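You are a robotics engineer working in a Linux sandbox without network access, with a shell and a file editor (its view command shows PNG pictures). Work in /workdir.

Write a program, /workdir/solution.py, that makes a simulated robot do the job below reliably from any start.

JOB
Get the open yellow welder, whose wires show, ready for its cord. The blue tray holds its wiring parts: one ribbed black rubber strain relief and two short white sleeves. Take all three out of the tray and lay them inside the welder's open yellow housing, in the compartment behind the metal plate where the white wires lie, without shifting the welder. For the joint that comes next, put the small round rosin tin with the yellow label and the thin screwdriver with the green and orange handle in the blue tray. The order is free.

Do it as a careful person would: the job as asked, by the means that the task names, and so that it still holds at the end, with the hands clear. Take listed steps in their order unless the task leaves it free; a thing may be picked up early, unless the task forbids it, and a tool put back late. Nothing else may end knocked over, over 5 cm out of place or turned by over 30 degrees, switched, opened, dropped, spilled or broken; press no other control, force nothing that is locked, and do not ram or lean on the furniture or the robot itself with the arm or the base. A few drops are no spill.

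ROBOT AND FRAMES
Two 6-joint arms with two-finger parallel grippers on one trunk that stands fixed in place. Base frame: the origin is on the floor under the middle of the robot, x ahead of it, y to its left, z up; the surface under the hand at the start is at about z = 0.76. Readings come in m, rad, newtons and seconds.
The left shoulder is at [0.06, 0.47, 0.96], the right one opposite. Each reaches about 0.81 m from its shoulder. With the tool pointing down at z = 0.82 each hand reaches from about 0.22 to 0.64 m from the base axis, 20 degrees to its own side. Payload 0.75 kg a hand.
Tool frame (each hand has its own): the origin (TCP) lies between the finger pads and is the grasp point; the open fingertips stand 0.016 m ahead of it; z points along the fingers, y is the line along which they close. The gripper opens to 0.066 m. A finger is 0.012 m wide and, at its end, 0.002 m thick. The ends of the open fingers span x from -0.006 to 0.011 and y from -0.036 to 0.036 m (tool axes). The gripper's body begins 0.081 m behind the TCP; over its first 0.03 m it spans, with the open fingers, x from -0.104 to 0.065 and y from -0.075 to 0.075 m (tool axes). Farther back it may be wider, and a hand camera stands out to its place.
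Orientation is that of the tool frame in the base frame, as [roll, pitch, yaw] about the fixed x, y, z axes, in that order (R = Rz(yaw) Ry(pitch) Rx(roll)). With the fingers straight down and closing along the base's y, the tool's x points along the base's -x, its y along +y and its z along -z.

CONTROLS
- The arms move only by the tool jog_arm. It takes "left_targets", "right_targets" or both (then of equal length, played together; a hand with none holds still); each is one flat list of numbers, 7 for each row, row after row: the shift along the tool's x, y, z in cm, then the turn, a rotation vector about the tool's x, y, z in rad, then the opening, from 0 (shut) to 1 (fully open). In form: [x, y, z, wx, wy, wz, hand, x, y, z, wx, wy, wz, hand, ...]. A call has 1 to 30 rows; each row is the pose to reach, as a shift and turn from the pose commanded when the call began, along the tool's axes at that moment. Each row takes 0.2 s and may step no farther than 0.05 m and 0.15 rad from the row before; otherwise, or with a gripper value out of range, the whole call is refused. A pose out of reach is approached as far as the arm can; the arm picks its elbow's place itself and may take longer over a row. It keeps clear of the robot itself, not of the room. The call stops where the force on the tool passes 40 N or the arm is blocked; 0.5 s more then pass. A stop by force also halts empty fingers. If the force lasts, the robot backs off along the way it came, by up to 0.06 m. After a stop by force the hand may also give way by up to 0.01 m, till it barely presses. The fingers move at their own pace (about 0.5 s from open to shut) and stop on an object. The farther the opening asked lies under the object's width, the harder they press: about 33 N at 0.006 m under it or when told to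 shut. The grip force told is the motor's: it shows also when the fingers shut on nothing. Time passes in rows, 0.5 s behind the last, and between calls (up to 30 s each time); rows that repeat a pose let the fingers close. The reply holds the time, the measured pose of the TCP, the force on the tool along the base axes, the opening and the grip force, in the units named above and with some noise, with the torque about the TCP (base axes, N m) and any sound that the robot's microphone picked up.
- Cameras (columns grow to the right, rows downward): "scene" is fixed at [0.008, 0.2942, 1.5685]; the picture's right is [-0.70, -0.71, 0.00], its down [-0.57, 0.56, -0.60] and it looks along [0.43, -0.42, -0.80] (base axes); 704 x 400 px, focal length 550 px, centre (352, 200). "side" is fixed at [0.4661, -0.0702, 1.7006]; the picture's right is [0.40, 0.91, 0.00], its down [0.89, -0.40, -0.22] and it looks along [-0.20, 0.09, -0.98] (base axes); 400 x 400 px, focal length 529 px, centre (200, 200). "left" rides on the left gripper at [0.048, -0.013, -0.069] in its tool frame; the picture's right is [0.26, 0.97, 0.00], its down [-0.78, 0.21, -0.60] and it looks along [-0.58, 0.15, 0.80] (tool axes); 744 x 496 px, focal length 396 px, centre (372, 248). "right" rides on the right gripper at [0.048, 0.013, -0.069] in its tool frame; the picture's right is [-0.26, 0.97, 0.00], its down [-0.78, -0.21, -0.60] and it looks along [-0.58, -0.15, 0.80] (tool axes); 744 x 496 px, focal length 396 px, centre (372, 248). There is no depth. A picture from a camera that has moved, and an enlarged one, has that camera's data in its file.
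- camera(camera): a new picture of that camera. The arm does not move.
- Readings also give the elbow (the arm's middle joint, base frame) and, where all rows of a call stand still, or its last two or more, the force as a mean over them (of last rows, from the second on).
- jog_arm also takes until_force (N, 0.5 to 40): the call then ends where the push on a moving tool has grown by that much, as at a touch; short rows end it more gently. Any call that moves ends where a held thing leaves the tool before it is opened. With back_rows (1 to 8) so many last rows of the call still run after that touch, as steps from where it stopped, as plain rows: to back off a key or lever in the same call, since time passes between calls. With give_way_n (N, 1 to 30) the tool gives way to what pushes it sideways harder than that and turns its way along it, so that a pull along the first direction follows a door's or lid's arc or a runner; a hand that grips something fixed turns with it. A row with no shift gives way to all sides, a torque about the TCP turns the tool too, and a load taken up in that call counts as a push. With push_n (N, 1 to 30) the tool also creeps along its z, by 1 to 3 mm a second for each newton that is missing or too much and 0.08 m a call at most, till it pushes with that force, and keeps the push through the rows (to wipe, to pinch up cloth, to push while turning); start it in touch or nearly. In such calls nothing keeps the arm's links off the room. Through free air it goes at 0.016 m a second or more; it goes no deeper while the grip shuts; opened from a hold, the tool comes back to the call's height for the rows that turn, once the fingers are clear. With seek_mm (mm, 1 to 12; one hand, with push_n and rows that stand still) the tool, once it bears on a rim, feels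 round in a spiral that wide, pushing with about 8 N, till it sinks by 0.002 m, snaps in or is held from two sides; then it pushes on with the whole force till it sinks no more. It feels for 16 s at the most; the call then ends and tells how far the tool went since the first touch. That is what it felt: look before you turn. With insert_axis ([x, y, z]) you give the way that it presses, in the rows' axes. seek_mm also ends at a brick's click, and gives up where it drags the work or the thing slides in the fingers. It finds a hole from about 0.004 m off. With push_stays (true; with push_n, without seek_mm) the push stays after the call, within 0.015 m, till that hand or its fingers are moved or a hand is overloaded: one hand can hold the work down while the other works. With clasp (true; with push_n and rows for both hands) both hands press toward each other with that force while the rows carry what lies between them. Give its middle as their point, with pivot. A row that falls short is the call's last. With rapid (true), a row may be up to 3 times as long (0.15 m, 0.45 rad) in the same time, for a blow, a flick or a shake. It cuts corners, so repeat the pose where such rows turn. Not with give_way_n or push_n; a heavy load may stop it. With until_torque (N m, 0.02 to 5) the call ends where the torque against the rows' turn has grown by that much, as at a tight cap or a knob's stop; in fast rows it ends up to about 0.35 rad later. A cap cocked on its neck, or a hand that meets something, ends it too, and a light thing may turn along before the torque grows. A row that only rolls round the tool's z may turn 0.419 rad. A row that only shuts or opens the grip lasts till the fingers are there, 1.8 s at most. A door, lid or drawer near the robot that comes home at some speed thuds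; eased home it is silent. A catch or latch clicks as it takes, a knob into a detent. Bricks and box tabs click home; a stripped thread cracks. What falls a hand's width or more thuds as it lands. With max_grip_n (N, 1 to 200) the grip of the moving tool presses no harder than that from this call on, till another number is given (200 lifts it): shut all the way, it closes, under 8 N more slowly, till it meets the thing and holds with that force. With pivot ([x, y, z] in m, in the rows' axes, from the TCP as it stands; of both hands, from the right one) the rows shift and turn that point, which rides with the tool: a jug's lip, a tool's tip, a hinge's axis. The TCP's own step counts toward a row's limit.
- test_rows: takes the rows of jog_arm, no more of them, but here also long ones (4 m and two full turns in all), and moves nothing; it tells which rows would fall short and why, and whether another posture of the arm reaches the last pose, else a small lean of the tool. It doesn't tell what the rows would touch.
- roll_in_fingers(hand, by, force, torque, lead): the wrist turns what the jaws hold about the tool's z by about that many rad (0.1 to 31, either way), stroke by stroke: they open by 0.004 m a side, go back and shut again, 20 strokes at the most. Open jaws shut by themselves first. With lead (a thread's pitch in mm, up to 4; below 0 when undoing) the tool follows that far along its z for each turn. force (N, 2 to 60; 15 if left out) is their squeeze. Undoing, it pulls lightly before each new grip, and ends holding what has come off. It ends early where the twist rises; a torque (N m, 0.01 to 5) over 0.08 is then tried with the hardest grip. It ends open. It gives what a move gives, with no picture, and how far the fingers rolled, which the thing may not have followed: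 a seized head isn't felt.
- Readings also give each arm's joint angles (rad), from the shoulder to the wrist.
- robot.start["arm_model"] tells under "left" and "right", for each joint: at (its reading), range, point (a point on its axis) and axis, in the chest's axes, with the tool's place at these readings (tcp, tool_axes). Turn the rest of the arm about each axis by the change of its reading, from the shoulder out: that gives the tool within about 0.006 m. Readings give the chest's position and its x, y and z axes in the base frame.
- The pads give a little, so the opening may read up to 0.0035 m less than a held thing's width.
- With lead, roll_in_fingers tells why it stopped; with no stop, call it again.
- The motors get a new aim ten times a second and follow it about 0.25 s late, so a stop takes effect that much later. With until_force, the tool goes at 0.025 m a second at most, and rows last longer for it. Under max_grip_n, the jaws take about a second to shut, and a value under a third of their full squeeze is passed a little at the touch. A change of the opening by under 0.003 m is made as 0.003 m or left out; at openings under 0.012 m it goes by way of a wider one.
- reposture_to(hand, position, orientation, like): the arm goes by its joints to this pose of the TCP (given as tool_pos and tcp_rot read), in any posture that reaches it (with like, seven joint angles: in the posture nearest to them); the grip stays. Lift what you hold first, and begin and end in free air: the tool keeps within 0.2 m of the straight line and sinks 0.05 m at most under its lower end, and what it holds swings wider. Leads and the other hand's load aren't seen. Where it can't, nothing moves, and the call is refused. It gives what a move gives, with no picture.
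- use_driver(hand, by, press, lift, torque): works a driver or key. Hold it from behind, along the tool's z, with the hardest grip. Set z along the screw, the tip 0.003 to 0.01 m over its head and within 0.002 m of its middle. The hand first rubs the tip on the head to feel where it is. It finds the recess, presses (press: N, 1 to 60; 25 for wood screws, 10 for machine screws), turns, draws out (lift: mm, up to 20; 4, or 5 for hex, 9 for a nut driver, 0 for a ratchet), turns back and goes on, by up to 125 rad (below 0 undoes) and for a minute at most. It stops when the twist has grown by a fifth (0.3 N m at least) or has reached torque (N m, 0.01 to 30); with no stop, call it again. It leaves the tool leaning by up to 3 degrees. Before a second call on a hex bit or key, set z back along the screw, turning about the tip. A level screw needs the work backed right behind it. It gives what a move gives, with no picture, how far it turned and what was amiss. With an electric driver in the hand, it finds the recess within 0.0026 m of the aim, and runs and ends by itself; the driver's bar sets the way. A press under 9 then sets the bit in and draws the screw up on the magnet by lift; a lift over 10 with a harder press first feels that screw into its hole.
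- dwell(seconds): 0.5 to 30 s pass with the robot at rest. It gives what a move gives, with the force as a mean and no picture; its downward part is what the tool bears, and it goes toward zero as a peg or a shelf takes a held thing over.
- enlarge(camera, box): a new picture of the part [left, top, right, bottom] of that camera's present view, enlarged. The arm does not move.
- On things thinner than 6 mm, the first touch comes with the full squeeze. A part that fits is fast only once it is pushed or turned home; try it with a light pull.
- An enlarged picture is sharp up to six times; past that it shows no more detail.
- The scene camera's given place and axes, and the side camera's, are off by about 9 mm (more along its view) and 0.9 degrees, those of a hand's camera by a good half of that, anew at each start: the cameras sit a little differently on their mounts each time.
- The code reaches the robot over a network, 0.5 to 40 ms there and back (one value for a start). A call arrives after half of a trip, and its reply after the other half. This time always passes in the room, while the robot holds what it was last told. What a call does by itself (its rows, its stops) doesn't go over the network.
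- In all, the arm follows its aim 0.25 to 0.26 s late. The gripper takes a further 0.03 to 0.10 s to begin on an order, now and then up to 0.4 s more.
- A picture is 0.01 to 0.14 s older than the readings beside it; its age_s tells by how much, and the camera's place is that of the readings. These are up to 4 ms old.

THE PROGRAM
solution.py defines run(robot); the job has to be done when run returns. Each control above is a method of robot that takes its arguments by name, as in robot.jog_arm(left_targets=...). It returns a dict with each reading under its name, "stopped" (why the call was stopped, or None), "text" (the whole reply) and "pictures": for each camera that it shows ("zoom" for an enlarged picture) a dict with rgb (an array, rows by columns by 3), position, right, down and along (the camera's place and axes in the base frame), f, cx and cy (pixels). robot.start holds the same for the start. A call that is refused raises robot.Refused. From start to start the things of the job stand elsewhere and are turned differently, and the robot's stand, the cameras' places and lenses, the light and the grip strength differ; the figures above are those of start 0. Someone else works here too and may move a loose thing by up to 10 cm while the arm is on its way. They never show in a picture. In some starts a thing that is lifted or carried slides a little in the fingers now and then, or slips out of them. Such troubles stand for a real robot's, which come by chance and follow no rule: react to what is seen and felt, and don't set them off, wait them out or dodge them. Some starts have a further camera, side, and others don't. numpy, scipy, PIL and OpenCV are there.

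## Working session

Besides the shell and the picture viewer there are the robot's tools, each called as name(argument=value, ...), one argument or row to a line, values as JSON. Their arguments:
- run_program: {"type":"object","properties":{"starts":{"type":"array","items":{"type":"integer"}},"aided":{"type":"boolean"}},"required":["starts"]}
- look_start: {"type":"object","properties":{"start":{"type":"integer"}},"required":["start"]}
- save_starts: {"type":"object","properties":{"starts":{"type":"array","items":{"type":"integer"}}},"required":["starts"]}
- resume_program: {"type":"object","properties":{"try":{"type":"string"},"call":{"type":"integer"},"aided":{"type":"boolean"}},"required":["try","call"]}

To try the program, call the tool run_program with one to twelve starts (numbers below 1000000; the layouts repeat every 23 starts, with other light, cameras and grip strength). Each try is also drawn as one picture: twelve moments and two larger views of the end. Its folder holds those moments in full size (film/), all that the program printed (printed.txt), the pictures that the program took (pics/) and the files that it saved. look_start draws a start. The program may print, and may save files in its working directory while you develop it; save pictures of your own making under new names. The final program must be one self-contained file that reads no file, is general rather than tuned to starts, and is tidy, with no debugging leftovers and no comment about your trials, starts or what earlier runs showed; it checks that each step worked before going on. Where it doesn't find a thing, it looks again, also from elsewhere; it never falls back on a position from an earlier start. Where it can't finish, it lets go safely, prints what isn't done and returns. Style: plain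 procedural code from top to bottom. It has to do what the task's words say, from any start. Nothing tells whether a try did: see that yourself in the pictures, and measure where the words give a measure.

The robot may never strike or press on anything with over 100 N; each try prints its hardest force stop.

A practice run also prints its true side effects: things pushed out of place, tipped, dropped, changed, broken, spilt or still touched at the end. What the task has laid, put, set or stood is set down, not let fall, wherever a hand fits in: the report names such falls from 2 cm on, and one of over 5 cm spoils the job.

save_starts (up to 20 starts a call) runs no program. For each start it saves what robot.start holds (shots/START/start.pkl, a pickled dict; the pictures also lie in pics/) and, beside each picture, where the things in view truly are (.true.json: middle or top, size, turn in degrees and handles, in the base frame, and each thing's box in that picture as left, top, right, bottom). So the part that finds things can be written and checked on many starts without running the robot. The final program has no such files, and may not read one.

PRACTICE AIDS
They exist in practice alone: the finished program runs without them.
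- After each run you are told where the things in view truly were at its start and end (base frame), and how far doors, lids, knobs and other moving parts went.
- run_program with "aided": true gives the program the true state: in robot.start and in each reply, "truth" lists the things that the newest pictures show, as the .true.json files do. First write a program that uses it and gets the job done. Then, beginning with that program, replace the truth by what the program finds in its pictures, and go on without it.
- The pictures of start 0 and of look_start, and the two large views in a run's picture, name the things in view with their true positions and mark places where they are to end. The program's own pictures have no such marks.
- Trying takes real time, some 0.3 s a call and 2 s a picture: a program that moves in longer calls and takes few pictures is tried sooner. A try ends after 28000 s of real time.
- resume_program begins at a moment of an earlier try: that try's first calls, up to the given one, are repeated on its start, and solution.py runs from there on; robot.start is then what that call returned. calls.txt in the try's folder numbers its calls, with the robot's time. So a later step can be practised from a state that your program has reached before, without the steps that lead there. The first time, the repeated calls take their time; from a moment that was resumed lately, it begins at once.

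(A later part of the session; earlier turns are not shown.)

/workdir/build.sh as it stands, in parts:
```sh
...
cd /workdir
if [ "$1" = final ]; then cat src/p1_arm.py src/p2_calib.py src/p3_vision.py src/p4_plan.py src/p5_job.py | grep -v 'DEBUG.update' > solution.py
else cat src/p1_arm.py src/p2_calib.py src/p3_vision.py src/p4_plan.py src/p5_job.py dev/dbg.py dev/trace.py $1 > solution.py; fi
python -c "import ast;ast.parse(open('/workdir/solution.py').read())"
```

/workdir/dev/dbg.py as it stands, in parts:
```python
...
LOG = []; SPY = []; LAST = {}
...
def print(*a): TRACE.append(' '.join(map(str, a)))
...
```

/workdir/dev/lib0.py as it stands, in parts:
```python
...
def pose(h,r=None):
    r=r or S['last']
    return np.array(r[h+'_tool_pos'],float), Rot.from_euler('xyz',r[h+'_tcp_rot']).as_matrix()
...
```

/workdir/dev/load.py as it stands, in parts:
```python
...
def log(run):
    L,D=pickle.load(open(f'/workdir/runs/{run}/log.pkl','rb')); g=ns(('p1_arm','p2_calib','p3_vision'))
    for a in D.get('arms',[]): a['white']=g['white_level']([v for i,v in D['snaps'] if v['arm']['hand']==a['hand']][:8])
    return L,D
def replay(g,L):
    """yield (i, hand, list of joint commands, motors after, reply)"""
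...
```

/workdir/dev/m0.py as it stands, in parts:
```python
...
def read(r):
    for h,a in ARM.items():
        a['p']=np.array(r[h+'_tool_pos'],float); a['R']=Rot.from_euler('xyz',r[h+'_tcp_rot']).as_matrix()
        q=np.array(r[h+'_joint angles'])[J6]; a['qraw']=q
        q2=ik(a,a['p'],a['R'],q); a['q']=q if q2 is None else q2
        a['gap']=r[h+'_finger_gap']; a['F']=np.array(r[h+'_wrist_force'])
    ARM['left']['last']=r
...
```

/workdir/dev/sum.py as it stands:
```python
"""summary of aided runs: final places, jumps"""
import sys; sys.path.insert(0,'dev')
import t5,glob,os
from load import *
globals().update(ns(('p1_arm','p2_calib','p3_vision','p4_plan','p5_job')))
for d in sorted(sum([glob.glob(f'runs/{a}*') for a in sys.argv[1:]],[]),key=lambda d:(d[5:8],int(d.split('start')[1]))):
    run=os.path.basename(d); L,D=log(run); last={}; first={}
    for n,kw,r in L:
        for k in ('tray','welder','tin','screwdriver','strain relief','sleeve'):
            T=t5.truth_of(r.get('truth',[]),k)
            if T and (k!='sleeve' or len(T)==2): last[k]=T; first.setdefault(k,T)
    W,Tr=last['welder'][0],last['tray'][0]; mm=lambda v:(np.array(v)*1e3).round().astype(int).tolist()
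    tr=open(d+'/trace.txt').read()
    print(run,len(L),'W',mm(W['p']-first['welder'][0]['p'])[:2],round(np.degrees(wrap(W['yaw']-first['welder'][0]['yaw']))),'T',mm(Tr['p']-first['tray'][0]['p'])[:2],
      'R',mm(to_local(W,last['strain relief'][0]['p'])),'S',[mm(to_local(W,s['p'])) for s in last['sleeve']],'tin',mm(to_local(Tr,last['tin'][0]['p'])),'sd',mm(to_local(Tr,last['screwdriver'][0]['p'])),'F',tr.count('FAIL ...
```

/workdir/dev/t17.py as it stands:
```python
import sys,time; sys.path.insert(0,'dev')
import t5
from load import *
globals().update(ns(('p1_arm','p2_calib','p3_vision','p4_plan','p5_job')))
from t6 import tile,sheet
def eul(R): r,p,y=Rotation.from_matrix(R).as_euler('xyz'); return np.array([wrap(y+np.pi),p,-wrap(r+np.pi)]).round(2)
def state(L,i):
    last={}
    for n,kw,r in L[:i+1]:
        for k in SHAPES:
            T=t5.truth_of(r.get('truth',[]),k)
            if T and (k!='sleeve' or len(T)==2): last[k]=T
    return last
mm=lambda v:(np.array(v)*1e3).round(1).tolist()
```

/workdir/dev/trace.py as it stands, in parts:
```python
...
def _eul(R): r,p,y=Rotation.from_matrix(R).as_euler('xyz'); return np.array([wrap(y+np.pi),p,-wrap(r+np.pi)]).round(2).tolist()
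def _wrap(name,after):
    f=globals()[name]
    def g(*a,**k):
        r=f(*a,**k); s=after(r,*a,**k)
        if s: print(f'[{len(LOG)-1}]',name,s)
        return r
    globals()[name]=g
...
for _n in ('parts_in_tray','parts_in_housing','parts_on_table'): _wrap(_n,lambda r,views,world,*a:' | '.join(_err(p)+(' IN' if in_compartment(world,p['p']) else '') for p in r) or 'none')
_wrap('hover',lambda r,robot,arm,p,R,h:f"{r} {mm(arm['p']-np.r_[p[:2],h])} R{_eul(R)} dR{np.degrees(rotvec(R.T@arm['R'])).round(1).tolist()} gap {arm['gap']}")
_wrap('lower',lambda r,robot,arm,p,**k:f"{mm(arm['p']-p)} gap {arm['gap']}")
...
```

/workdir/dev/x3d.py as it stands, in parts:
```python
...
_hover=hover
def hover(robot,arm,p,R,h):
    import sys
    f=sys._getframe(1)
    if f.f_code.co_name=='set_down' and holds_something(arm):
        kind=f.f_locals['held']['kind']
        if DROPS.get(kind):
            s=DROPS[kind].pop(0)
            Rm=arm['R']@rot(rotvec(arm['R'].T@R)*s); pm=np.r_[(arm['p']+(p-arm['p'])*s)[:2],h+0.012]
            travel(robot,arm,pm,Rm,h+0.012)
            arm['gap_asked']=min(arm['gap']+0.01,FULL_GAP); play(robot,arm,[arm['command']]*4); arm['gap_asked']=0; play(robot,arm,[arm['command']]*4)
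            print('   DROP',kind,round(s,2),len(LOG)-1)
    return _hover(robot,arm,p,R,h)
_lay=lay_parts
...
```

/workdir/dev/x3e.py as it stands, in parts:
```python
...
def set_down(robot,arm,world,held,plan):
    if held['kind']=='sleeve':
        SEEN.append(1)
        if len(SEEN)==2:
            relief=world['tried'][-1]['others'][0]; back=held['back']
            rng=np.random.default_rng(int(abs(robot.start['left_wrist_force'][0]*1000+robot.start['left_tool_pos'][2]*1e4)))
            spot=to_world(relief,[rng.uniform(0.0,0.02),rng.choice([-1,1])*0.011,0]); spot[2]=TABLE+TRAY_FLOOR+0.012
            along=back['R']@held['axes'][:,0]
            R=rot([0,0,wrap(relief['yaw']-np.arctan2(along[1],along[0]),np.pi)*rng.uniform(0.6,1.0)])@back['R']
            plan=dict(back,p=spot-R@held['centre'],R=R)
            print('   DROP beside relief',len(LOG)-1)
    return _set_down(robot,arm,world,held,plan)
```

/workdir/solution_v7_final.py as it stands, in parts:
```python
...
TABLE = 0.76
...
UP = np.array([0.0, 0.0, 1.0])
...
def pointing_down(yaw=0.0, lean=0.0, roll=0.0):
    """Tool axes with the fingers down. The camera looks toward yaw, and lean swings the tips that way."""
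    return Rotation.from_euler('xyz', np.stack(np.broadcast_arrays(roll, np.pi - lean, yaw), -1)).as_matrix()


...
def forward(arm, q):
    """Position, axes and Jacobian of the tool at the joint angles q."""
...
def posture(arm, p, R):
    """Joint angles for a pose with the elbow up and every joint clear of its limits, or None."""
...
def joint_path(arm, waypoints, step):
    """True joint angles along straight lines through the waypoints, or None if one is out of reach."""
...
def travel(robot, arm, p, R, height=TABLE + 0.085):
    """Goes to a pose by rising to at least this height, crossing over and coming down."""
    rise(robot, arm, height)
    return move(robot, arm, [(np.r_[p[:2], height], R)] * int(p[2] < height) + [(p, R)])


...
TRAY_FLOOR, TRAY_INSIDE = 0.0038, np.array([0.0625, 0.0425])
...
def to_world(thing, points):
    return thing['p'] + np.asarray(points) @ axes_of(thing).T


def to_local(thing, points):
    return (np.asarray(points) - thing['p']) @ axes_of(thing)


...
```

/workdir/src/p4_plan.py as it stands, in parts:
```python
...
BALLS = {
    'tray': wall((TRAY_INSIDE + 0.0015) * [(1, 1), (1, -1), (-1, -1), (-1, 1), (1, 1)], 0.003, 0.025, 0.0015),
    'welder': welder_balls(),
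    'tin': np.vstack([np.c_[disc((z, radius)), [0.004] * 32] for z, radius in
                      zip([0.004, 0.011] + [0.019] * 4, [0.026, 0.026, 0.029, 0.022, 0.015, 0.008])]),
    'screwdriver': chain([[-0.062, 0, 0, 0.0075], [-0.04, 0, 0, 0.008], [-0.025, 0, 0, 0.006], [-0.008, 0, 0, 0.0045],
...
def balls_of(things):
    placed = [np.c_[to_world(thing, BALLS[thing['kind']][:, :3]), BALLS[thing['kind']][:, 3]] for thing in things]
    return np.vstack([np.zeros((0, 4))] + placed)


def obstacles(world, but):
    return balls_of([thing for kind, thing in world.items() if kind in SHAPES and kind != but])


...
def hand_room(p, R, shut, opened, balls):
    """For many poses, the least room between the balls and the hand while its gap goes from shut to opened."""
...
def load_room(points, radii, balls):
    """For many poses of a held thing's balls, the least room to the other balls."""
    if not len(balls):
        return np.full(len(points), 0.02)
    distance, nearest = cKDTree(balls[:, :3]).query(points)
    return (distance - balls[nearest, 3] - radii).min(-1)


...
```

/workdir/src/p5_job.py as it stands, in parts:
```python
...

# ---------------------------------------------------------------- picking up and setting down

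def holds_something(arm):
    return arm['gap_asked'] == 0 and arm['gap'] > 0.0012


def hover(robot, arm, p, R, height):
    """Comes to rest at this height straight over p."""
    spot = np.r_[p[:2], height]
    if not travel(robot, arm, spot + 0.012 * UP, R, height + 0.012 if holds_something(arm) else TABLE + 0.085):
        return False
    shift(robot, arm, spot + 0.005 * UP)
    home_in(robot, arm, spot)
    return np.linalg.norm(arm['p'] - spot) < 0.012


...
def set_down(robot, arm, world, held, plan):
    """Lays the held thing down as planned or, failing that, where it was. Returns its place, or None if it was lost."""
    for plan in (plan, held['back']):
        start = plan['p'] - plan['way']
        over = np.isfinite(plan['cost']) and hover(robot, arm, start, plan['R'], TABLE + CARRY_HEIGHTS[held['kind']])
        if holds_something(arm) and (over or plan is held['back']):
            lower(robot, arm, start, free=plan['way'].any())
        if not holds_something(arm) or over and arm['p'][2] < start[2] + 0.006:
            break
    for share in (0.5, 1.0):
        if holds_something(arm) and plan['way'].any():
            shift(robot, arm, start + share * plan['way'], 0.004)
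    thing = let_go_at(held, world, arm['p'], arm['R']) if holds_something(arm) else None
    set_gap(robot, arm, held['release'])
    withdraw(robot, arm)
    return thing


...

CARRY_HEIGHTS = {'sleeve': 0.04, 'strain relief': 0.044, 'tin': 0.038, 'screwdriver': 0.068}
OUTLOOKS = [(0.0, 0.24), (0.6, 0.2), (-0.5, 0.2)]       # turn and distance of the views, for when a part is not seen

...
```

run_program(
  starts=[38,39,40,41,42],
  aided=true,
)

```text
start 38: the program ran to its end; ended at 658 s after 363 calls; force stops 0; side effects: none; picture: runs/035_start38/film.png
truly, at the start (base frame, m): spare strain relief middle [0.32, 0.03, 0.772], turned -90.0 degrees; open welder middle [0.422, 0.114, 0.786], turned -90.0 degrees; rosin tin middle [0.34, 0.19, 0.77], turned -90.0 degrees; parts tray middle [0.315, 0.059, 0.772], turned -90.0 degrees; small screwdriver middle [0.472, -0.284, 0.766], turned -91.0 degrees; rosin tin lid middle [0.34, 0.19, 0.779], turned -90.0 degrees; heater plate middle [0.597, -0.159, 0.771], turned -92.0 degrees; short screw middle [0.585, 0.16, 0.762], turned 20.0 degrees; housing cover middle [0.648, 0.194, 0.808], turned -86.0 degrees; heater plate middle [0.666, -0.176, 0.771], turned -90.0 degrees; closed welder middle [0.644, 0.268, 0.786], turned -86.0 degrees; short screw middle [0.61, 0.44, 0.762], turned 160.0 degrees
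truly, at the end (base frame, m): spare strain relief middle [0.458, 0.1, 0.776], turned 37.0 degrees; open welder middle [0.438, 0.117, 0.786], turned -79.0 degrees; rosin tin middle [0.306, 0.078, 0.774], turned -110.0 degrees; parts tray middle [0.311, 0.062, 0.772], turned -91.0 degrees; small screwdriver middle [0.344, 0.077, 0.78], turned 80.0 degrees; rosin tin lid middle [0.306, 0.078, 0.783], turned -110.0 degrees; short screw middle [0.61, 0.44, 0.762], turned 160.0 degrees; heater plate middle [0.597, -0.159, 0.771], turned -92.0 degrees; long-nose pliers middle [0.664, -0.366, 0.766], turned -35.0 degrees; housing cover middle [0.648, 0.194, 0.808], turned -86.0 degrees; closed welder middle [0.644, 0.268, 0.786], turned -86.0 degrees; pliers handle middle [0.66, -0.33, 0.766], turned to 0.0 degrees (shut 0.0, open 28.0)
truly, parts that move: pliers handle turns from 0 (shut) to 28 (open) degrees: 0 at the start, 0 to 0 on the way, 0 at the end
   ## call 60 parts tray moved [0.0, 3.0, 0.0]
   DROP beside relief 99
   ## call 170 parts tray moved [-4.0, 0.0, -1.0]
   ## call 207 open welder moved [9.0, 7.0, 3.0]
   ## call 213 open welder moved [7.0, -4.0, 8.0]
Done.

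start 39: the program ran to its end; ended at 682 s after 388 calls; force stops 0; side effects: none; picture: runs/035_start39/film.png
truly, at the start (base frame, m): spare strain relief middle [0.37, -0.02, 0.772], turned -90.0 degrees; open welder middle [0.473, 0.063, 0.786], turned -90.0 degrees; insulating sleeve middle [0.37, 0.01, 0.766], turned 0.0 degrees; insulating sleeve middle [0.37, 0.035, 0.766], turned 0.0 degrees; rosin tin middle [0.39, 0.14, 0.77], turned -90.0 degrees; parts tray middle [0.365, 0.009, 0.772], turned -90.0 degrees; small screwdriver middle [0.508, -0.209, 0.766], turned -88.0 degrees; rosin tin lid middle [0.39, 0.14, 0.779], turned -90.0 degrees; short screw middle [0.635, 0.11, 0.762], turned 20.0 degrees; housing cover middle [0.698, 0.144, 0.808], turned -86.0 degrees; heater plate middle [0.647, -0.209, 0.771], turned -92.0 degrees
truly, at the end (base frame, m): spare strain relief middle [0.489, 0.035, 0.777], turned 4.0 degrees; open welder middle [0.473, 0.063, 0.786], turned -90.0 degrees; insulating sleeve middle [0.497, 0.042, 0.768], turned -157.0 degrees; insulating sleeve middle [0.497, 0.048, 0.767], turned 26.0 degrees; rosin tin middle [0.356, 0.036, 0.774], turned -76.0 degrees; parts tray middle [0.364, 0.019, 0.772], turned -90.0 degrees; small screwdriver middle [0.392, 0.032, 0.78], turned 85.0 degrees; rosin tin lid middle [0.356, 0.036, 0.783], turned -76.0 degrees; heater plate middle [0.647, -0.209, 0.771], turned -92.0 degrees; short screw middle [0.66, 0.39, 0.762], turned 160.0 degrees
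truly, parts that move: pliers handle turns from 0 (shut) to 28 (open) degrees: 0 at the start, 0 to 0 on the way, 0 at the end
   ## call 58 parts tray moved [-1.0, 5.0, 0.0]
   ## call 95 parts tray moved [1.0, 3.0, 0.0]
   DROP beside relief 97
   ## call 228 parts tray moved [-1.0, 2.0, 0.0]
Done.

start 40: the program ran to its end; ended at 561 s after 324 calls; force stops 0; side effects: none; picture: runs/035_start40/film.png
truly, at the start (base frame, m): spare strain relief middle [0.32, 0.03, 0.772], turned -90.0 degrees; open welder middle [0.423, 0.113, 0.786], turned -90.0 degrees; insulating sleeve middle [0.32, 0.06, 0.766], turned 0.0 degrees; insulating sleeve middle [0.32, 0.085, 0.766], turned 0.0 degrees; rosin tin middle [0.34, 0.19, 0.77], turned -90.0 degrees; parts tray middle [0.315, 0.059, 0.772], turned -90.0 degrees; small screwdriver middle [0.373, -0.138, 0.766], turned 113.0 degrees; rosin tin lid middle [0.34, 0.19, 0.779], turned -90.0 degrees; heater plate middle [0.597, -0.159, 0.771], turned -92.0 degrees; short screw middle [0.585, 0.16, 0.762], turned 20.0 degrees; heater plate middle [0.666, -0.177, 0.771], turned -91.0 degrees; housing cover middle [0.648, 0.194, 0.808], turned -86.0 degrees
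truly, at the end (base frame, m): spare strain relief middle [0.439, 0.092, 0.777], turned -5.0 degrees; open welder middle [0.423, 0.113, 0.786], turned -90.0 degrees; insulating sleeve middle [0.447, 0.099, 0.767], turned -23.0 degrees; rosin tin middle [0.305, 0.073, 0.774], turned -79.0 degrees; parts tray middle [0.313, 0.055, 0.772], turned -91.0 degrees; small screwdriver middle [0.342, 0.069, 0.78], turned 85.0 degrees; rosin tin lid middle [0.305, 0.073, 0.783], turned -79.0 degrees; short screw middle [0.61, 0.44, 0.762], turned 160.0 degrees; heater plate middle [0.597, -0.159, 0.771], turned -92.0 degrees; long-nose pliers middle [0.664, -0.367, 0.766], turned -35.0 degrees; housing cover middle [0.648, 0.194, 0.808], turned -86.0 degrees; closed welder middle [0.644, 0.268, 0.786], turned -86.0 degrees; pliers handle middle [0.66, -0.33, 0.766], turned to 0.0 degrees (shut 0.0, open 28.0)
truly, parts that move: pliers handle turns from 0 (shut) to 28 (open) degrees: 0 at the start, 0 to 0 on the way, 0 at the end
   DROP beside relief 98
   ## call 108 parts tray moved [-4.0, -2.0, -1.0]
   ## call 130 parts tray moved [2.0, -2.0, 0.0]
Done.

start 41: the program ran to its end; ended at 591 s after 340 calls; force stops 0; side effects: none; picture: runs/035_start41/film.png
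truly, at the start (base frame, m): spare strain relief middle [0.42, 0.03, 0.772], turned -90.0 degrees; open welder middle [0.522, 0.114, 0.786], turned -90.0 degrees; insulating sleeve middle [0.42, 0.06, 0.766], turned 0.0 degrees; insulating sleeve middle [0.42, 0.085, 0.766], turned 0.0 degrees; rosin tin middle [0.44, 0.19, 0.77], turned -90.0 degrees; parts tray middle [0.415, 0.059, 0.772], turned -90.0 degrees; small screwdriver middle [0.468, -0.208, 0.766], turned 16.0 degrees; rosin tin lid middle [0.44, 0.19, 0.779], turned -90.0 degrees
truly, at the end (base frame, m): spare strain relief middle [0.545, 0.089, 0.78], turned 7.0 degrees; open welder middle [0.525, 0.113, 0.786], turned -89.0 degrees; insulating sleeve middle [0.539, 0.091, 0.772], turned 11.0 degrees; rosin tin middle [0.411, 0.079, 0.774], turned -72.0 degrees; parts tray middle [0.417, 0.063, 0.772], turned -89.0 degrees; small screwdriver middle [0.446, 0.077, 0.78], turned 85.0 degrees; rosin tin lid middle [0.411, 0.079, 0.783], turned -72.0 degrees
truly, parts that move: pliers handle turns from 0 (shut) to 28 (open) degrees: 0 at the start, 0 to 0 on the way, 0 at the end
   ## call 58 parts tray moved [0.0, 4.0, 0.0]
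[87] pick_up sleeve across 8 FAILED
   DROP beside relief 111
   ## call 162 open welder moved [3.0, -1.0, 1.0]
   ## call 162 parts tray moved [3.0, 0.0, 1.0]
Done.

start 42: the program ran to its end; ended at 597 s after 330 calls; force stops 0; side effects: none; picture: runs/035_start42/film.png
truly, at the start (base frame, m): spare strain relief middle [0.37, 0.03, 0.772], turned -90.0 degrees; open welder middle [0.473, 0.113, 0.786], turned -90.0 degrees; insulating sleeve middle [0.37, 0.06, 0.766], turned 0.0 degrees; insulating sleeve middle [0.37, 0.085, 0.766], turned 0.0 degrees; rosin tin middle [0.39, 0.19, 0.77], turned -90.0 degrees; parts tray middle [0.365, 0.059, 0.772], turned -90.0 degrees; small screwdriver middle [0.387, -0.158, 0.766], turned 28.0 degrees; rosin tin lid middle [0.39, 0.19, 0.779], turned -90.0 degrees; short screw middle [0.635, 0.16, 0.762], turned 20.0 degrees; housing cover middle [0.698, 0.194, 0.808], turned -86.0 degrees; closed welder middle [0.694, 0.268, 0.786], turned -86.0 degrees; short screw middle [0.66, 0.44, 0.762], turned 160.0 degrees
truly, at the end (base frame, m): spare strain relief middle [0.49, 0.098, 0.775], turned -7.0 degrees; open welder middle [0.473, 0.113, 0.786], turned -90.0 degrees; insulating sleeve middle [0.49, 0.082, 0.772], turned -168.0 degrees; insulating sleeve middle [0.489, 0.087, 0.771], turned 10.0 degrees; rosin tin middle [0.355, 0.082, 0.774], turned -111.0 degrees; parts tray middle [0.359, 0.066, 0.772], turned -93.0 degrees; small screwdriver middle [0.392, 0.082, 0.781], turned 79.0 degrees; rosin tin lid middle [0.355, 0.082, 0.783], turned -111.0 degrees; short screw middle [0.66, 0.44, 0.762], turned 160.0 degrees; heater plate middle [0.647, -0.159, 0.771], turned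 -92.0 degrees; long-nose pliers middle [0.714, -0.367, 0.766], turned -35.0 degrees
truly, parts that move: pliers handle turns from 0 (shut) to 28 (open) degrees: 0 at the start, 0 to 0 on the way, 0 at the end
   ## call 58 parts tray moved [1.0, -2.0, 0.0]
   ## call 60 parts tray moved [-1.0, 6.0, 0.0]
   ## call 99 parts tray moved [0.0, 3.0, 0.0]
   DROP beside relief 101
   ## call 111 parts tray moved [-7.0, -2.0, -3.0]
   ## call 174 parts tray moved [1.0, 2.0, 0.0]
!! call 256 ['stopped in row 7 (left hand): the held thing left the tool; the commanded pose is now the measured one']
[263] set_down LOST
Done.
```

```bash
cd /workdir && python dev/sum.py 035; python dev/story.py 035_start38 95 290 | cut -c1-170; for s in 39 40 41 42; do echo "== $s"; python dev/story.py 035_start$s 95 290 | grep -E 'pick_up|push|set_down|plan_' | cut -c1-110 | head -14; done
```

```text
035_start38 364 W [21, 9] 11 T [-4, 3] R [-11, 7, 16] S [[-2, 10, 7], [-2, 18, 6]] tin [-16, -5, 4] sd [-16, 33, 20] F 0 L 0 Done.
035_start39 389 W [0, 0] 0 T [-1, 10] R [-11, -1, 17] S [[-3, 6, 8], [-3, 12, 7]] tin [-17, -8, 4] sd [-13, 28, 20] F 0 L 0 Done.
035_start40 325 W [0, 0] 0 T [-2, -4] R [-11, 6, 17] S [[-6, 11, 9], [-3, 13, 7]] tin [-18, -8, 4] sd [-15, 29, 20] F 0 L 0 Done.
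035_start41 341 W [3, -1] 1 T [2, 4] R [-7, 3, 20] S [[-7, 0, 11], [-13, 5, 12]] tin [-16, -6, 4] sd [-13, 29, 20] F 1 L 0 Done.
035_start42 331 W [0, 0] 0 T [-6, 7] R [-10, 12, 15] S [[-10, -4, 12], [-11, 1, 11]] tin [-16, -5, 4] sd [-18, 32, 21] F 0 L 1 Done.
[99] pick_up sleeve across 5 centre [-1.1,0.0,1.5] gap 0.003 grip 32.4
[99] plan_compartment cost 6.2 at [-15.0,2.0,26.3]
DROP beside relief 99
[111] set_down [-122.6,-45.2,6.3]
[119] tray sleeve m0.81 e[6.0,0.5,0.3] -0 | strain m0.80 e[7.0,0.3,0.3] 178
[119] housing none 
      TRUE sle:t[21,12,6]-5 sle:w[-2,15,8]-11 str:t[29,1,11]2
[134] pick_up strain relief across 12 centre [-14.3,0.0,9.9] gap 0.0067 grip 26.7
[134] plan_tray cost 1.0 at [0.0,10.0,13.0]
[146] set_down [-143.8,-25.0,11.3]
[155] tray sleeve m0.81 e[6.2,0.5,0.3] 1 | strain m0.70 e[4.5,-1.0,0.3] 177
[155] housing sleeve m0.53 e[11.7,-0.6,-0.2] 1 IN 
      TRUE sle:t[22,11,6]-5 sle:w[-2,15,8]-11 str:t[0,-9,11]-46
## call 170 parts tray moved [-4.0,0.0,-1.0]
[172] pick_up sleeve across 3 centre [2.2,-0.0,-0.9] gap 0.003 grip 32.4
[172] plan_compartment cost 9.5 at [-15.0,2.0,24.8]
[184] set_down [-15.8,0.6,12.1]
[192] tray strain m0.67 e[4.0,-0.5,0.3] -179
[192] housing sleeve m0.71 e[6.3,0.3,-0.8] -2 IN 
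      TRUE sle:w[-14,-1,13]-8 sle:w[-2,15,8]-11 str:t[0,-8,11]-46
[205] pick_up strain relief across 0 centre [-14.8,0.0,8.3] gap 0.007 grip 33.2
[205] plan_compartment cost 3.0 at [-9.0,4.0,23.3]
## call 207 open welder moved [9.0,7.0,3.0]
## call 213 open welder moved [7.0,-4.0,8.0]
[217] set_down [-9.9,4.5,16.7]
[226] housing sleeve m0.70 e[6.0,0.4,-0.7] 0 IN | sleeve m0.53 e[4.0,1.2,2.5] -4 IN | strain m0.67 e[7.3,1.5,0.0] -174 
      TRUE sle:w[-8,4,11]-23 sle:w[-2,15,8]-11 str:w[-31,1,22]-1
[232] push strain relief cost 0 way [25.4,5.2,0.0] done
[241] housing sleeve m0.67 e[6.0,0.6,-0.6] -1 IN | strain m0.67 e[6.6,1.2,-0.0] -173 
      TRUE sle:w[-8,4,11]-23 sle:w[-2,15,8]-11 str:w[-31,1,22]-1
[257] push strain relief cost 0 way [26.1,5.3,0.0] done
[265] housing strain m0.74 e[5.6,0.8,-0.0] -1 IN 
      TRUE sle:w[-2,10,7]-16 sle:w[-2,18,6]-4 str:w[-11,7,16]26
[269] track True tin m0.90 e[5.7,0.5,0.0] -0 tin:t[-128,27,0]1
[288] pick_up tin sides 1 centre [0.7,-0.0,6.2] gap 0.0645 grip 21.5
[288] plan_tray cost 3.1 at [20.0,6.0,6.1]
== 39
[97] pick_up sleeve across 4 centre [-2.1,0.0,1.4] gap 0.0031 grip 32.8
[97] plan_compartment cost 6.3 at [-12.0,2.0,23.2]
[110] set_down [-130.8,-20.2,6.3]
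[132] pick_up sleeve ends 10 centre [2.1,0.0,-2.7] gap 0.024 grip 22.8
[132] plan_tray cost 0.9 at [0.0,0.0,8.0]
[144] set_down [-135.6,-18.2,6.3]
[165] pick_up sleeve ends 10 centre [-0.9,0.0,-2.2] gap 0.024 grip 24.3
[165] plan_tray cost 0.9 at [0.0,0.0,7.9]
[180] set_down [-135.4,-18.2,6.3]
[204] push sleeve cost 15 way [16.2,16.4,0.0] done
[230] pick_up sleeve across 4 centre [-2.3,0.0,-0.1] gap 0.0031 grip 33.4
[230] plan_compartment cost 7.7 at [-15.0,4.0,26.1]
[243] set_down [-16.6,3.7,11.8]
[267] pick_up strain relief across 0 centre [-14.6,-0.0,8.3] gap 0.007 grip 28.9
== 40
[98] pick_up sleeve across 5 centre [-0.5,0.0,0.5] gap 0.0031 grip 29.0
[98] plan_compartment cost 6.5 at [-15.0,4.0,25.0]
[110] set_down [-116.0,-53.9,6.3]
[135] pick_up sleeve ends 10 centre [3.6,0.0,-1.7] gap 0.0241 grip 22.9
[135] plan_tray cost 1.0 at [10.0,-0.0,8.0]
[148] set_down [-137.5,-18.0,6.3]
[173] pick_up sleeve across 2 centre [-1.8,0.0,0.9] gap 0.0032 grip 28.5
[173] plan_compartment cost 6.0 at [-12.0,2.0,25.1]
[186] set_down [-12.3,0.4,12.2]
[208] pick_up strain relief across 0 centre [-15.0,0.0,8.4] gap 0.007 grip 26.1
[208] plan_compartment cost 3.0 at [-9.0,4.0,23.0]
[219] set_down [-7.3,3.3,16.8]
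[250] pick_up tin sides 1 centre [1.6,-0.0,6.6] gap 0.0634 grip 23.6
[250] plan_tray cost 3.2 at [18.0,6.0,5.3]
== 41
[111] pick_up sleeve across 2 centre [-1.6,0.0,1.1] gap 0.003 grip 32.4
[111] plan_compartment cost 6.4 at [-15.0,4.0,26.0]
[123] set_down [-124.3,8.4,6.3]
[148] pick_up sleeve ends 10 centre [-2.3,0.0,-1.5] gap 0.024 grip 23.8
[148] plan_tray cost 1.0 at [10.0,-0.0,8.1]
[164] set_down [-133.8,-13.3,6.3]
[186] pick_up sleeve across 2 centre [-2.4,0.0,1.1] gap 0.0032 grip 32.0
[186] plan_compartment cost 6.5 at [-12.0,4.0,24.3]
[198] set_down [-11.9,4.2,11.7]
[220] pick_up strain relief across 0 centre [-14.8,-0.0,7.1] gap 0.007 grip 24.5
[220] plan_compartment cost 5.0 at [-9.0,2.0,23.0]
[231] set_down [-7.8,1.8,17.0]
[263] pick_up tin sides 1 centre [0.6,-0.0,6.0] gap 0.0645 grip 23.5
[263] plan_tray cost 3.1 at [18.0,6.0,4.9]
== 42
[101] pick_up sleeve across 4 centre [-1.0,0.0,1.6] gap 0.003 grip 32.2
[101] plan_compartment cost 6.5 at [-15.0,2.0,25.0]
[113] set_down [-123.4,-46.5,6.3]
[138] pick_up sleeve ends 10 centre [3.0,0.0,-0.9] gap 0.0239 grip 24.7
[138] plan_tray cost 1.0 at [10.0,-0.0,8.1]
[150] set_down [-141.8,-10.8,6.3]
[175] pick_up sleeve across 2 centre [-0.8,0.0,1.4] gap 0.003 grip 33.5
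[175] plan_compartment cost 6.2 at [-15.0,2.0,25.2]
[187] set_down [-15.2,1.0,12.1]
[209] pick_up strain relief across 0 centre [-15.1,0.0,8.0] gap 0.0069 grip 33.2
[209] plan_compartment cost 3.1 at [-9.0,4.0,23.0]
[222] set_down [-11.0,5.3,16.6]
[254] pick_up tin sides 1 centre [-0.1,-0.0,5.5] gap 0.0635 grip 22.3
[254] plan_tray cost 3.2 at [20.0,6.0,6.2]
```

```bash
cd /workdir && grep -E '^\[(19[2-9]|20[0-9]|21[0-7])\]|call 2[01]' runs/035_start38/trace.txt | cut -c1-200; cat dev/t17.py; cat dev/load.py | cut -c1-200
```

```text
[192] track True tray m0.96 e[5.5, 1.5, 0.0] 1
[192] track True welder m0.59 e[6.5, 0.5, 0.0] 0
[192] parts_in_tray strain m0.67 e[4.0, -0.5, 0.3] -179
[192] parts_in_housing sleeve m0.71 e[6.3, 0.3, -0.8] -2 IN
[192] parts_on_table none
[196] hover True [0.5, 0.1, 4.8] R[-2.37, 0.6, -0.0] dR[0.7, 0.1, 0.2] gap 0.02
[197]   hover fit strain m0.62 e[2.0, -3.0, 0.3] -179 moved [-2.0, -2.5, 0.0] seen 1.0
[201] lower [-0.3, 0.2, -0.3] gap 0.02
[205] pick_up strain relief across 0 centre [-14.8, 0.0, 8.3] gap 0.007 grip 33.2
[205] plan_compartment cost 3.0 at [-9.0, 4.0, 23.3]
   ## call 207 open welder moved [9.0, 7.0, 3.0]
[209] hover True [-0.6, -0.6, 6.1] R[0.15, 0.2, -0.0] dR[-0.2, 0.8, -0.1] gap 0.007
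[211] lower [-0.3, -0.9, 0.1] gap 0.007
   ## call 213 open welder moved [7.0, -4.0, 8.0]
[217] set_down [-9.9, 4.5, 16.7]
import sys,time; sys.path.insert(0,'dev')
import t5
from load import *
globals().update(ns(('p1_arm','p2_calib','p3_vision','p4_plan','p5_job')))
from t6 import tile,sheet
def eul(R): r,p,y=Rotation.from_matrix(R).as_euler('xyz'); return np.array([wrap(y+np.pi),p,-wrap(r+np.pi)]).round(2)
def state(L,i):
    last={}
    for n,kw,r in L[:i+1]:
        for k in SHAPES:
            T=t5.truth_of(r.get('truth',[]),k)
            if T and (k!='sleeve' or len(T)==2): last[k]=T
    return last
mm=lambda v:(np.array(v)*1e3).round(1).tolist()
import pickle, sys, numpy as np
np.set_printoptions(precision=4, suppress=True, linewidth=220)
def ns(parts=('p1_arm','p2_calib')):
    g={'DEBUG':{}}
    for p in parts: exec(compile(open(f'/workdir/src/{p}.py').read(),p,'exec'),g)
    return g
def log(run):
    L,D=pickle.load(open(f'/workdir/runs/{run}/log.pkl','rb')); g=ns(('p1_arm','p2_calib','p3_vision'))
    for a in D.get('arms',[]): a['white']=g['white_level']([v for i,v in D['snaps'] if v['arm']['hand']==a['hand']][:8])
    return L,D
def replay(g,L):
    """yield (i, hand, list of joint commands, motors after, reply)"""
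    arms={h:g['make_arm'](L[0][2],h) for h in ('left','right')}
    from scipy.spatial.transform import Rotation
    out=[]
    for i,(n,kw,r) in enumerate(L):
        if n=='reposture_to':
            a=arms[kw['hand']]; a['command']=np.array(kw['like'])[g['JOINTS']]; g['take_readings'](a,r)
        if n=='jog_arm':
            for h,a in arms.items():
                if h+'_targets' not in kw: continue
                p0,R0,_=g['forward'](a,a['command']); q=a['command']; Q=[]; m0=a['motors'].copy(); c0=a['command'].copy()
                for row in np.array(kw[h+'_targets']).reshape(-1,7):
                    R1=R0@g['rot'](row[3:6]); q2=g['inverse'](a,p0+R0@(row[:3]/100-g['TIP'])+R1@g['TIP'],R1,q); q=q if q2 is None else q2; Q.append(q)
                g['take_readings'](a,r); a['command']=a['motors'].copy() if r['stopped'] else q
                out.append(dict(i=i,hand=h,Q=np.array(Q),c0=c0,m0=m0,m=a['motors'].copy(),r=r))
    return out

def table(run,lo,hi):
    g=ns(); L,D=log(run)
    for e in replay(g,L):
        if lo<=e['i']<=hi:
            h=e['hand']; print(e['i'],h[0],len(e['Q']),'dcmd',((e['Q'][-1]-e['c0'])*1e3).round().astype(int),'dmot',((e['m']-e['m0'])*1e3).round().astype(int),'lag',((e['Q'][-1]-e['m'])*1e3).round().a
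```

```bash
cd /workdir && cat > dev/t31.py <<'EOF'
exec(open('dev/t17.py').read())
run,lo,hi=sys.argv[1],int(sys.argv[2]),int(sys.argv[3])
L,D=log(run); g=globals(); W=state(L,lo)['welder'][0]; A={a['hand']:a for a in D['arms']}
for e in replay(g,L):
    if lo<=e['i']<=hi:
        a=A[e['hand']]; print('call',e['i'],len(e['Q']),'rows; force',e['r'][e['hand']+'_wrist_force'],'lag',mm(e['Q'][-1]-e['m']))
        for q in [e['m0']]+list(e['Q'][::2]-(e['Q'][-1]-e['m']))+[e['m']]:
            p,R,_=forward(a,q+a['offsets'])
            print('   ',mm(to_local(W,p)),eul(R),'room',mm(hand_room(p[None],R[None],0.007,0.007,balls_of([W]))), np.round(q,2))
EOF
python dev/t31.py 035_start38 205 209
```

```text
call 205 7 rows; force [12.7, -11.1, -7.3] lag [0.5, -45.4, 4.6, 7.0, -2.1, -1.8]
    [-128.9, -14.0, 10.1] [-2.37  0.6  -0.04] room [-5.8] [ 0.73  0.74  1.53  0.72  1.12 -2.04]
    [-128.0, -14.3, 15.0] [-2.38  0.6  -0.03] room [-3.2] [ 0.73  0.72  1.53  0.72  1.12 -2.04]
    [-128.0, -14.3, 26.4] [-2.39  0.6  -0.01] room [3.6] [ 0.73  0.69  1.54  0.72  1.12 -2.04]
    [-128.0, -14.3, 37.7] [-2.4   0.6   0.01] room [13.2] [ 0.73  0.66  1.56  0.72  1.12 -2.04]
    [-128.0, -14.3, 43.4] [-2.41  0.6   0.02] room [18.9] [ 0.73  0.64  1.57  0.72  1.12 -2.04]
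    [-128.0, -14.3, 43.4] [-2.41  0.6   0.02] room [18.9] [ 0.73  0.64  1.57  0.72  1.12 -2.04]
call 206 4 rows; force [0.1, -1.1, -9.5] lag [-0.2, -43.4, -12.8, 1.1, 8.2, 4.7]
    [-128.0, -14.3, 43.4] [-2.41  0.6   0.02] room [18.9] [ 0.73  0.64  1.57  0.72  1.12 -2.04]
    [-129.0, -13.6, 41.4] [-2.41  0.6   0.02] room [17.2] [ 0.73  0.64  1.57  0.72  1.11 -2.04]
    [-127.1, -14.9, 55.1] [-2.41  0.6   0.03] room [20.0] [ 0.73  0.62  1.56  0.71  1.14 -2.02]
    [-127.1, -14.9, 55.1] [-2.41  0.6   0.03] room [20.0] [ 0.73  0.62  1.56  0.71  1.14 -2.02]
call 207 30 rows; force [11.0, -12.0, -5.0] lag [3.2, -47.2, 2.2, -7.9, -6.2, 9.2]
    [-127.1, -14.9, 55.1] [-2.41  0.6   0.03] room [20.0] [ 0.73  0.62  1.56  0.71  1.14 -2.02]
    [-127.6, -15.9, 49.3] [-2.4   0.61  0.01] room [20.0] [ 0.73  0.64  1.55  0.72  1.15 -2.03]
    [-127.1, -13.8, 40.0] [-2.29  0.58 -0.08] room [13.9] [ 0.73  0.67  1.53  0.68  1.15 -1.91]
    [-121.4, -12.5, 39.8] [-2.09  0.5  -0.18] room [19.4] [ 0.75  0.67  1.49  0.62  1.16 -1.68]
    [-115.7, -11.2, 39.6] [-1.91  0.41 -0.25] room [18.4] [ 0.76  0.68  1.46  0.55  1.17 -1.45]
    [-110.1, -9.9, 39.4] [-1.74  0.31 -0.29] room [15.4] [ 0.77  0.68  1.43  0.49  1.18 -1.23]
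    [-104.4, -8.6, 39.2] [-1.58  0.22 -0.3 ] room [12.7] [ 0.78  0.69  1.41  0.43  1.18 -1.01]
    [-98.1, -7.7, 38.9] [-1.42  0.14 -0.29] room [9.8] [ 0.79  0.69  1.39  0.37  1.18 -0.79]
    [-91.9, -6.9, 38.7] [-1.26  0.07 -0.25] room [7.8] [ 0.8   0.7   1.37  0.31  1.18 -0.57]
    [-86.2, -5.7, 38.5] [-1.09  0.01 -0.21] room [8.3] [ 0.82  0.7   1.36  0.25  1.17 -0.36]
    [-80.5, -4.4, 38.4] [-0.91 -0.02 -0.15] room [9.3] [ 0.83  0.7   1.35  0.19  1.16 -0.15]
    [-74.8, -3.2, 38.3] [-0.74 -0.03 -0.09] room [11.7] [0.84 0.7  1.34 0.13 1.15 0.07]
    [-65.2, -6.4, 57.6] [-0.56  0.02 -0.05] room [20.0] [0.85 0.66 1.34 0.07 1.14 0.28]
    [-62.3, -1.8, 54.1] [-0.38  0.04 -0.01] room [20.0] [0.86 0.66 1.36 0.01 1.12 0.5 ]
    [-56.5, -0.6, 54.1] [-0.21  0.08  0.02] room [20.0] [ 0.87  0.65  1.37 -0.05  1.1   0.72]
    [-50.8, 0.7, 54.0] [-0.03  0.13  0.02] room [20.0] [ 0.88  0.65  1.38 -0.11  1.08  0.93]
    [-47.9, 1.3, 54.0] [0.06 0.16 0.01] room [20.0] [ 0.89  0.65  1.39 -0.14  1.06  1.05]
call 208 2 rows; force [10.0, -12.7, -4.7] lag [3.7, -48.2, 3.4, -6.5, -4.4, 6.3]
    [-47.9, 1.3, 54.0] [0.06 0.16 0.01] room [20.0] [ 0.89  0.65  1.39 -0.14  1.06  1.05]
    [-44.2, 1.7, 53.9] [0.15 0.19 0.  ] room [20.0] [ 0.89  0.64  1.39 -0.17  1.05  1.16]
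    [-44.2, 1.7, 53.9] [0.15 0.19 0.  ] room [20.0] [ 0.89  0.64  1.39 -0.17  1.05  1.16]
call 209 4 rows; force [-9.6, 11.4, 3.4] lag [-1.0, -6.4, -10.1, -2.4, -0.6, 1.4]
    [-44.2, 1.7, 53.9] [0.15 0.19 0.  ] room [20.0] [ 0.89  0.64  1.39 -0.17  1.05  1.16]
    [-44.5, 0.0, 63.3] [ 0.16  0.2  -0.01] room [20.0] [ 0.9   0.62  1.4  -0.17  1.05  1.16]
    [-44.3, 1.4, 50.1] [0.16 0.19 0.  ] room [20.0] [ 0.89  0.65  1.39 -0.17  1.05  1.16]
    [-44.3, 1.4, 50.1] [0.16 0.19 0.  ] room [20.0] [ 0.89  0.65  1.39 -0.17  1.05  1.16]
```

```bash
cd /workdir && python - <<'EOF'
p='src/p5_job.py'; s=open(p).read()
def sub(old,new):
    global s
    assert s.count(old)==1,old
    s=s.replace(old,new)
sub('''def hover(robot, arm, p, R, height):
    """Comes to rest at this height straight over p."""
    spot = np.r_[p[:2], height]
    if not travel(robot, arm, spot + 0.012 * UP, R, height + 0.012 if holds_something(arm) else TABLE + 0.085):
''','''def crossing_height(arm, held, world, p, R):
    """The least height at which a held thing, which swings with the hand, clears all on its way to a pose."""
    kind, own = held['kind'], BALLS[held['kind']]
    height, balls = TABLE + CARRY_HEIGHTS[kind] + 0.012, obstacles(world, kind)
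    path = joint_path(arm, [(np.r_[p[:2], height], R)], 0.005) or [arm['motors'] + arm['offsets']]
    load = held['centre'] + own[:, :3] @ held['axes'].T
    points = np.array([tip * [1, 1, 0] + load @ axes.T for tip, axes, _ in map(partial(forward, arm), path)])
    while load_room(points + height * UP, own[:, 3], balls).min() < 0.012:
        height += 0.003
    return height


def hover(robot, arm, p, R, height, crossing=TABLE + 0.085):
    """Comes to rest at this height straight over p."""
    spot = np.r_[p[:2], height]
    if not travel(robot, arm, spot + 0.012 * UP, R, crossing):
''')
sub('''        start = plan['p'] - plan['way']
        over = np.isfinite(plan['cost']) and hover(robot, arm, start, plan['R'], TABLE + CARRY_HEIGHTS[held['kind']])
''','''        start, height = plan['p'] - plan['way'], TABLE + CARRY_HEIGHTS[held['kind']]
        over = np.isfinite(plan['cost']) and hover(robot, arm, start, plan['R'], height,
                                                   crossing_height(arm, held, world, start, plan['R']))
''')
sub('''CARRY_HEIGHTS = {'sleeve': 0.04, 'strain relief': 0.044, 'tin': 0.038, 'screwdriver': 0.068}
OUTLOOKS''','''OUTLOOKS''')
sub('''# ---------------------------------------------------------------- picking up and setting down

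''','''# ---------------------------------------------------------------- picking up and setting down

CARRY_HEIGHTS = {'sleeve': 0.04, 'strain relief': 0.044, 'tin': 0.038, 'screwdriver': 0.068}


''')
open(p,'w').write(s)
p='dev/trace.py'; s=open(p).read()
sub("_wrap('hover',lambda r,robot,arm,p,R,h:","_wrap('crossing_height',lambda r,arm,held,*a:f\"{held['kind']} {mm(r-TABLE)} +{mm(r-TABLE-CARRY_HEIGHTS[held['kind']]-0.012)}\")\n_wrap('hover',lambda r,robot,arm,p,R,h,*a:")
open(p,'w').write(s)
p='dev/x3d.py'; s=open(p).read()
sub("def hover(robot,arm,p,R,h):","def hover(robot,arm,p,R,h,*a):"); sub("return _hover(robot,arm,p,R,h)","return _hover(robot,arm,p,R,h,*a)")
open(p,'w').write(s)
EOF
cat > dev/x3f.py <<'EOF'

# ---- practice only: the strain relief is first laid in the tray with a random heading
SEEN=[]
_set_down=set_down
def set_down(robot,arm,world,held,plan):
    if held['kind']=='strain relief' and not SEEN:
        SEEN.append(1); back=held['back']
        rng=np.random.default_rng(int(abs(robot.start['left_wrist_force'][0]*1000+robot.start['left_tool_pos'][2]*1e4)))
        for _ in range(50):
            R=pointing_down(rng.choice([rng.uniform(-2.7,-2.0),rng.uniform(0.7,1.5)]),0.6)
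            spot=to_world(world['tray'],[rng.uniform(-0.015,0.015),0,TRAY_FLOOR+0.0095])
            if posture(arm,spot-R@held['centre'],R) is not None: break
        plan=dict(back,p=spot-R@held['centre'],R=R)
        print('   DROP turned',_eul(R),len(LOG)-1)
    return _set_down(robot,arm,world,held,plan)
EOF
./build.sh dev/x3f.py; awk 'length>120' src/*.py | grep -v DEBUG | wc -l
```

```text
0
```

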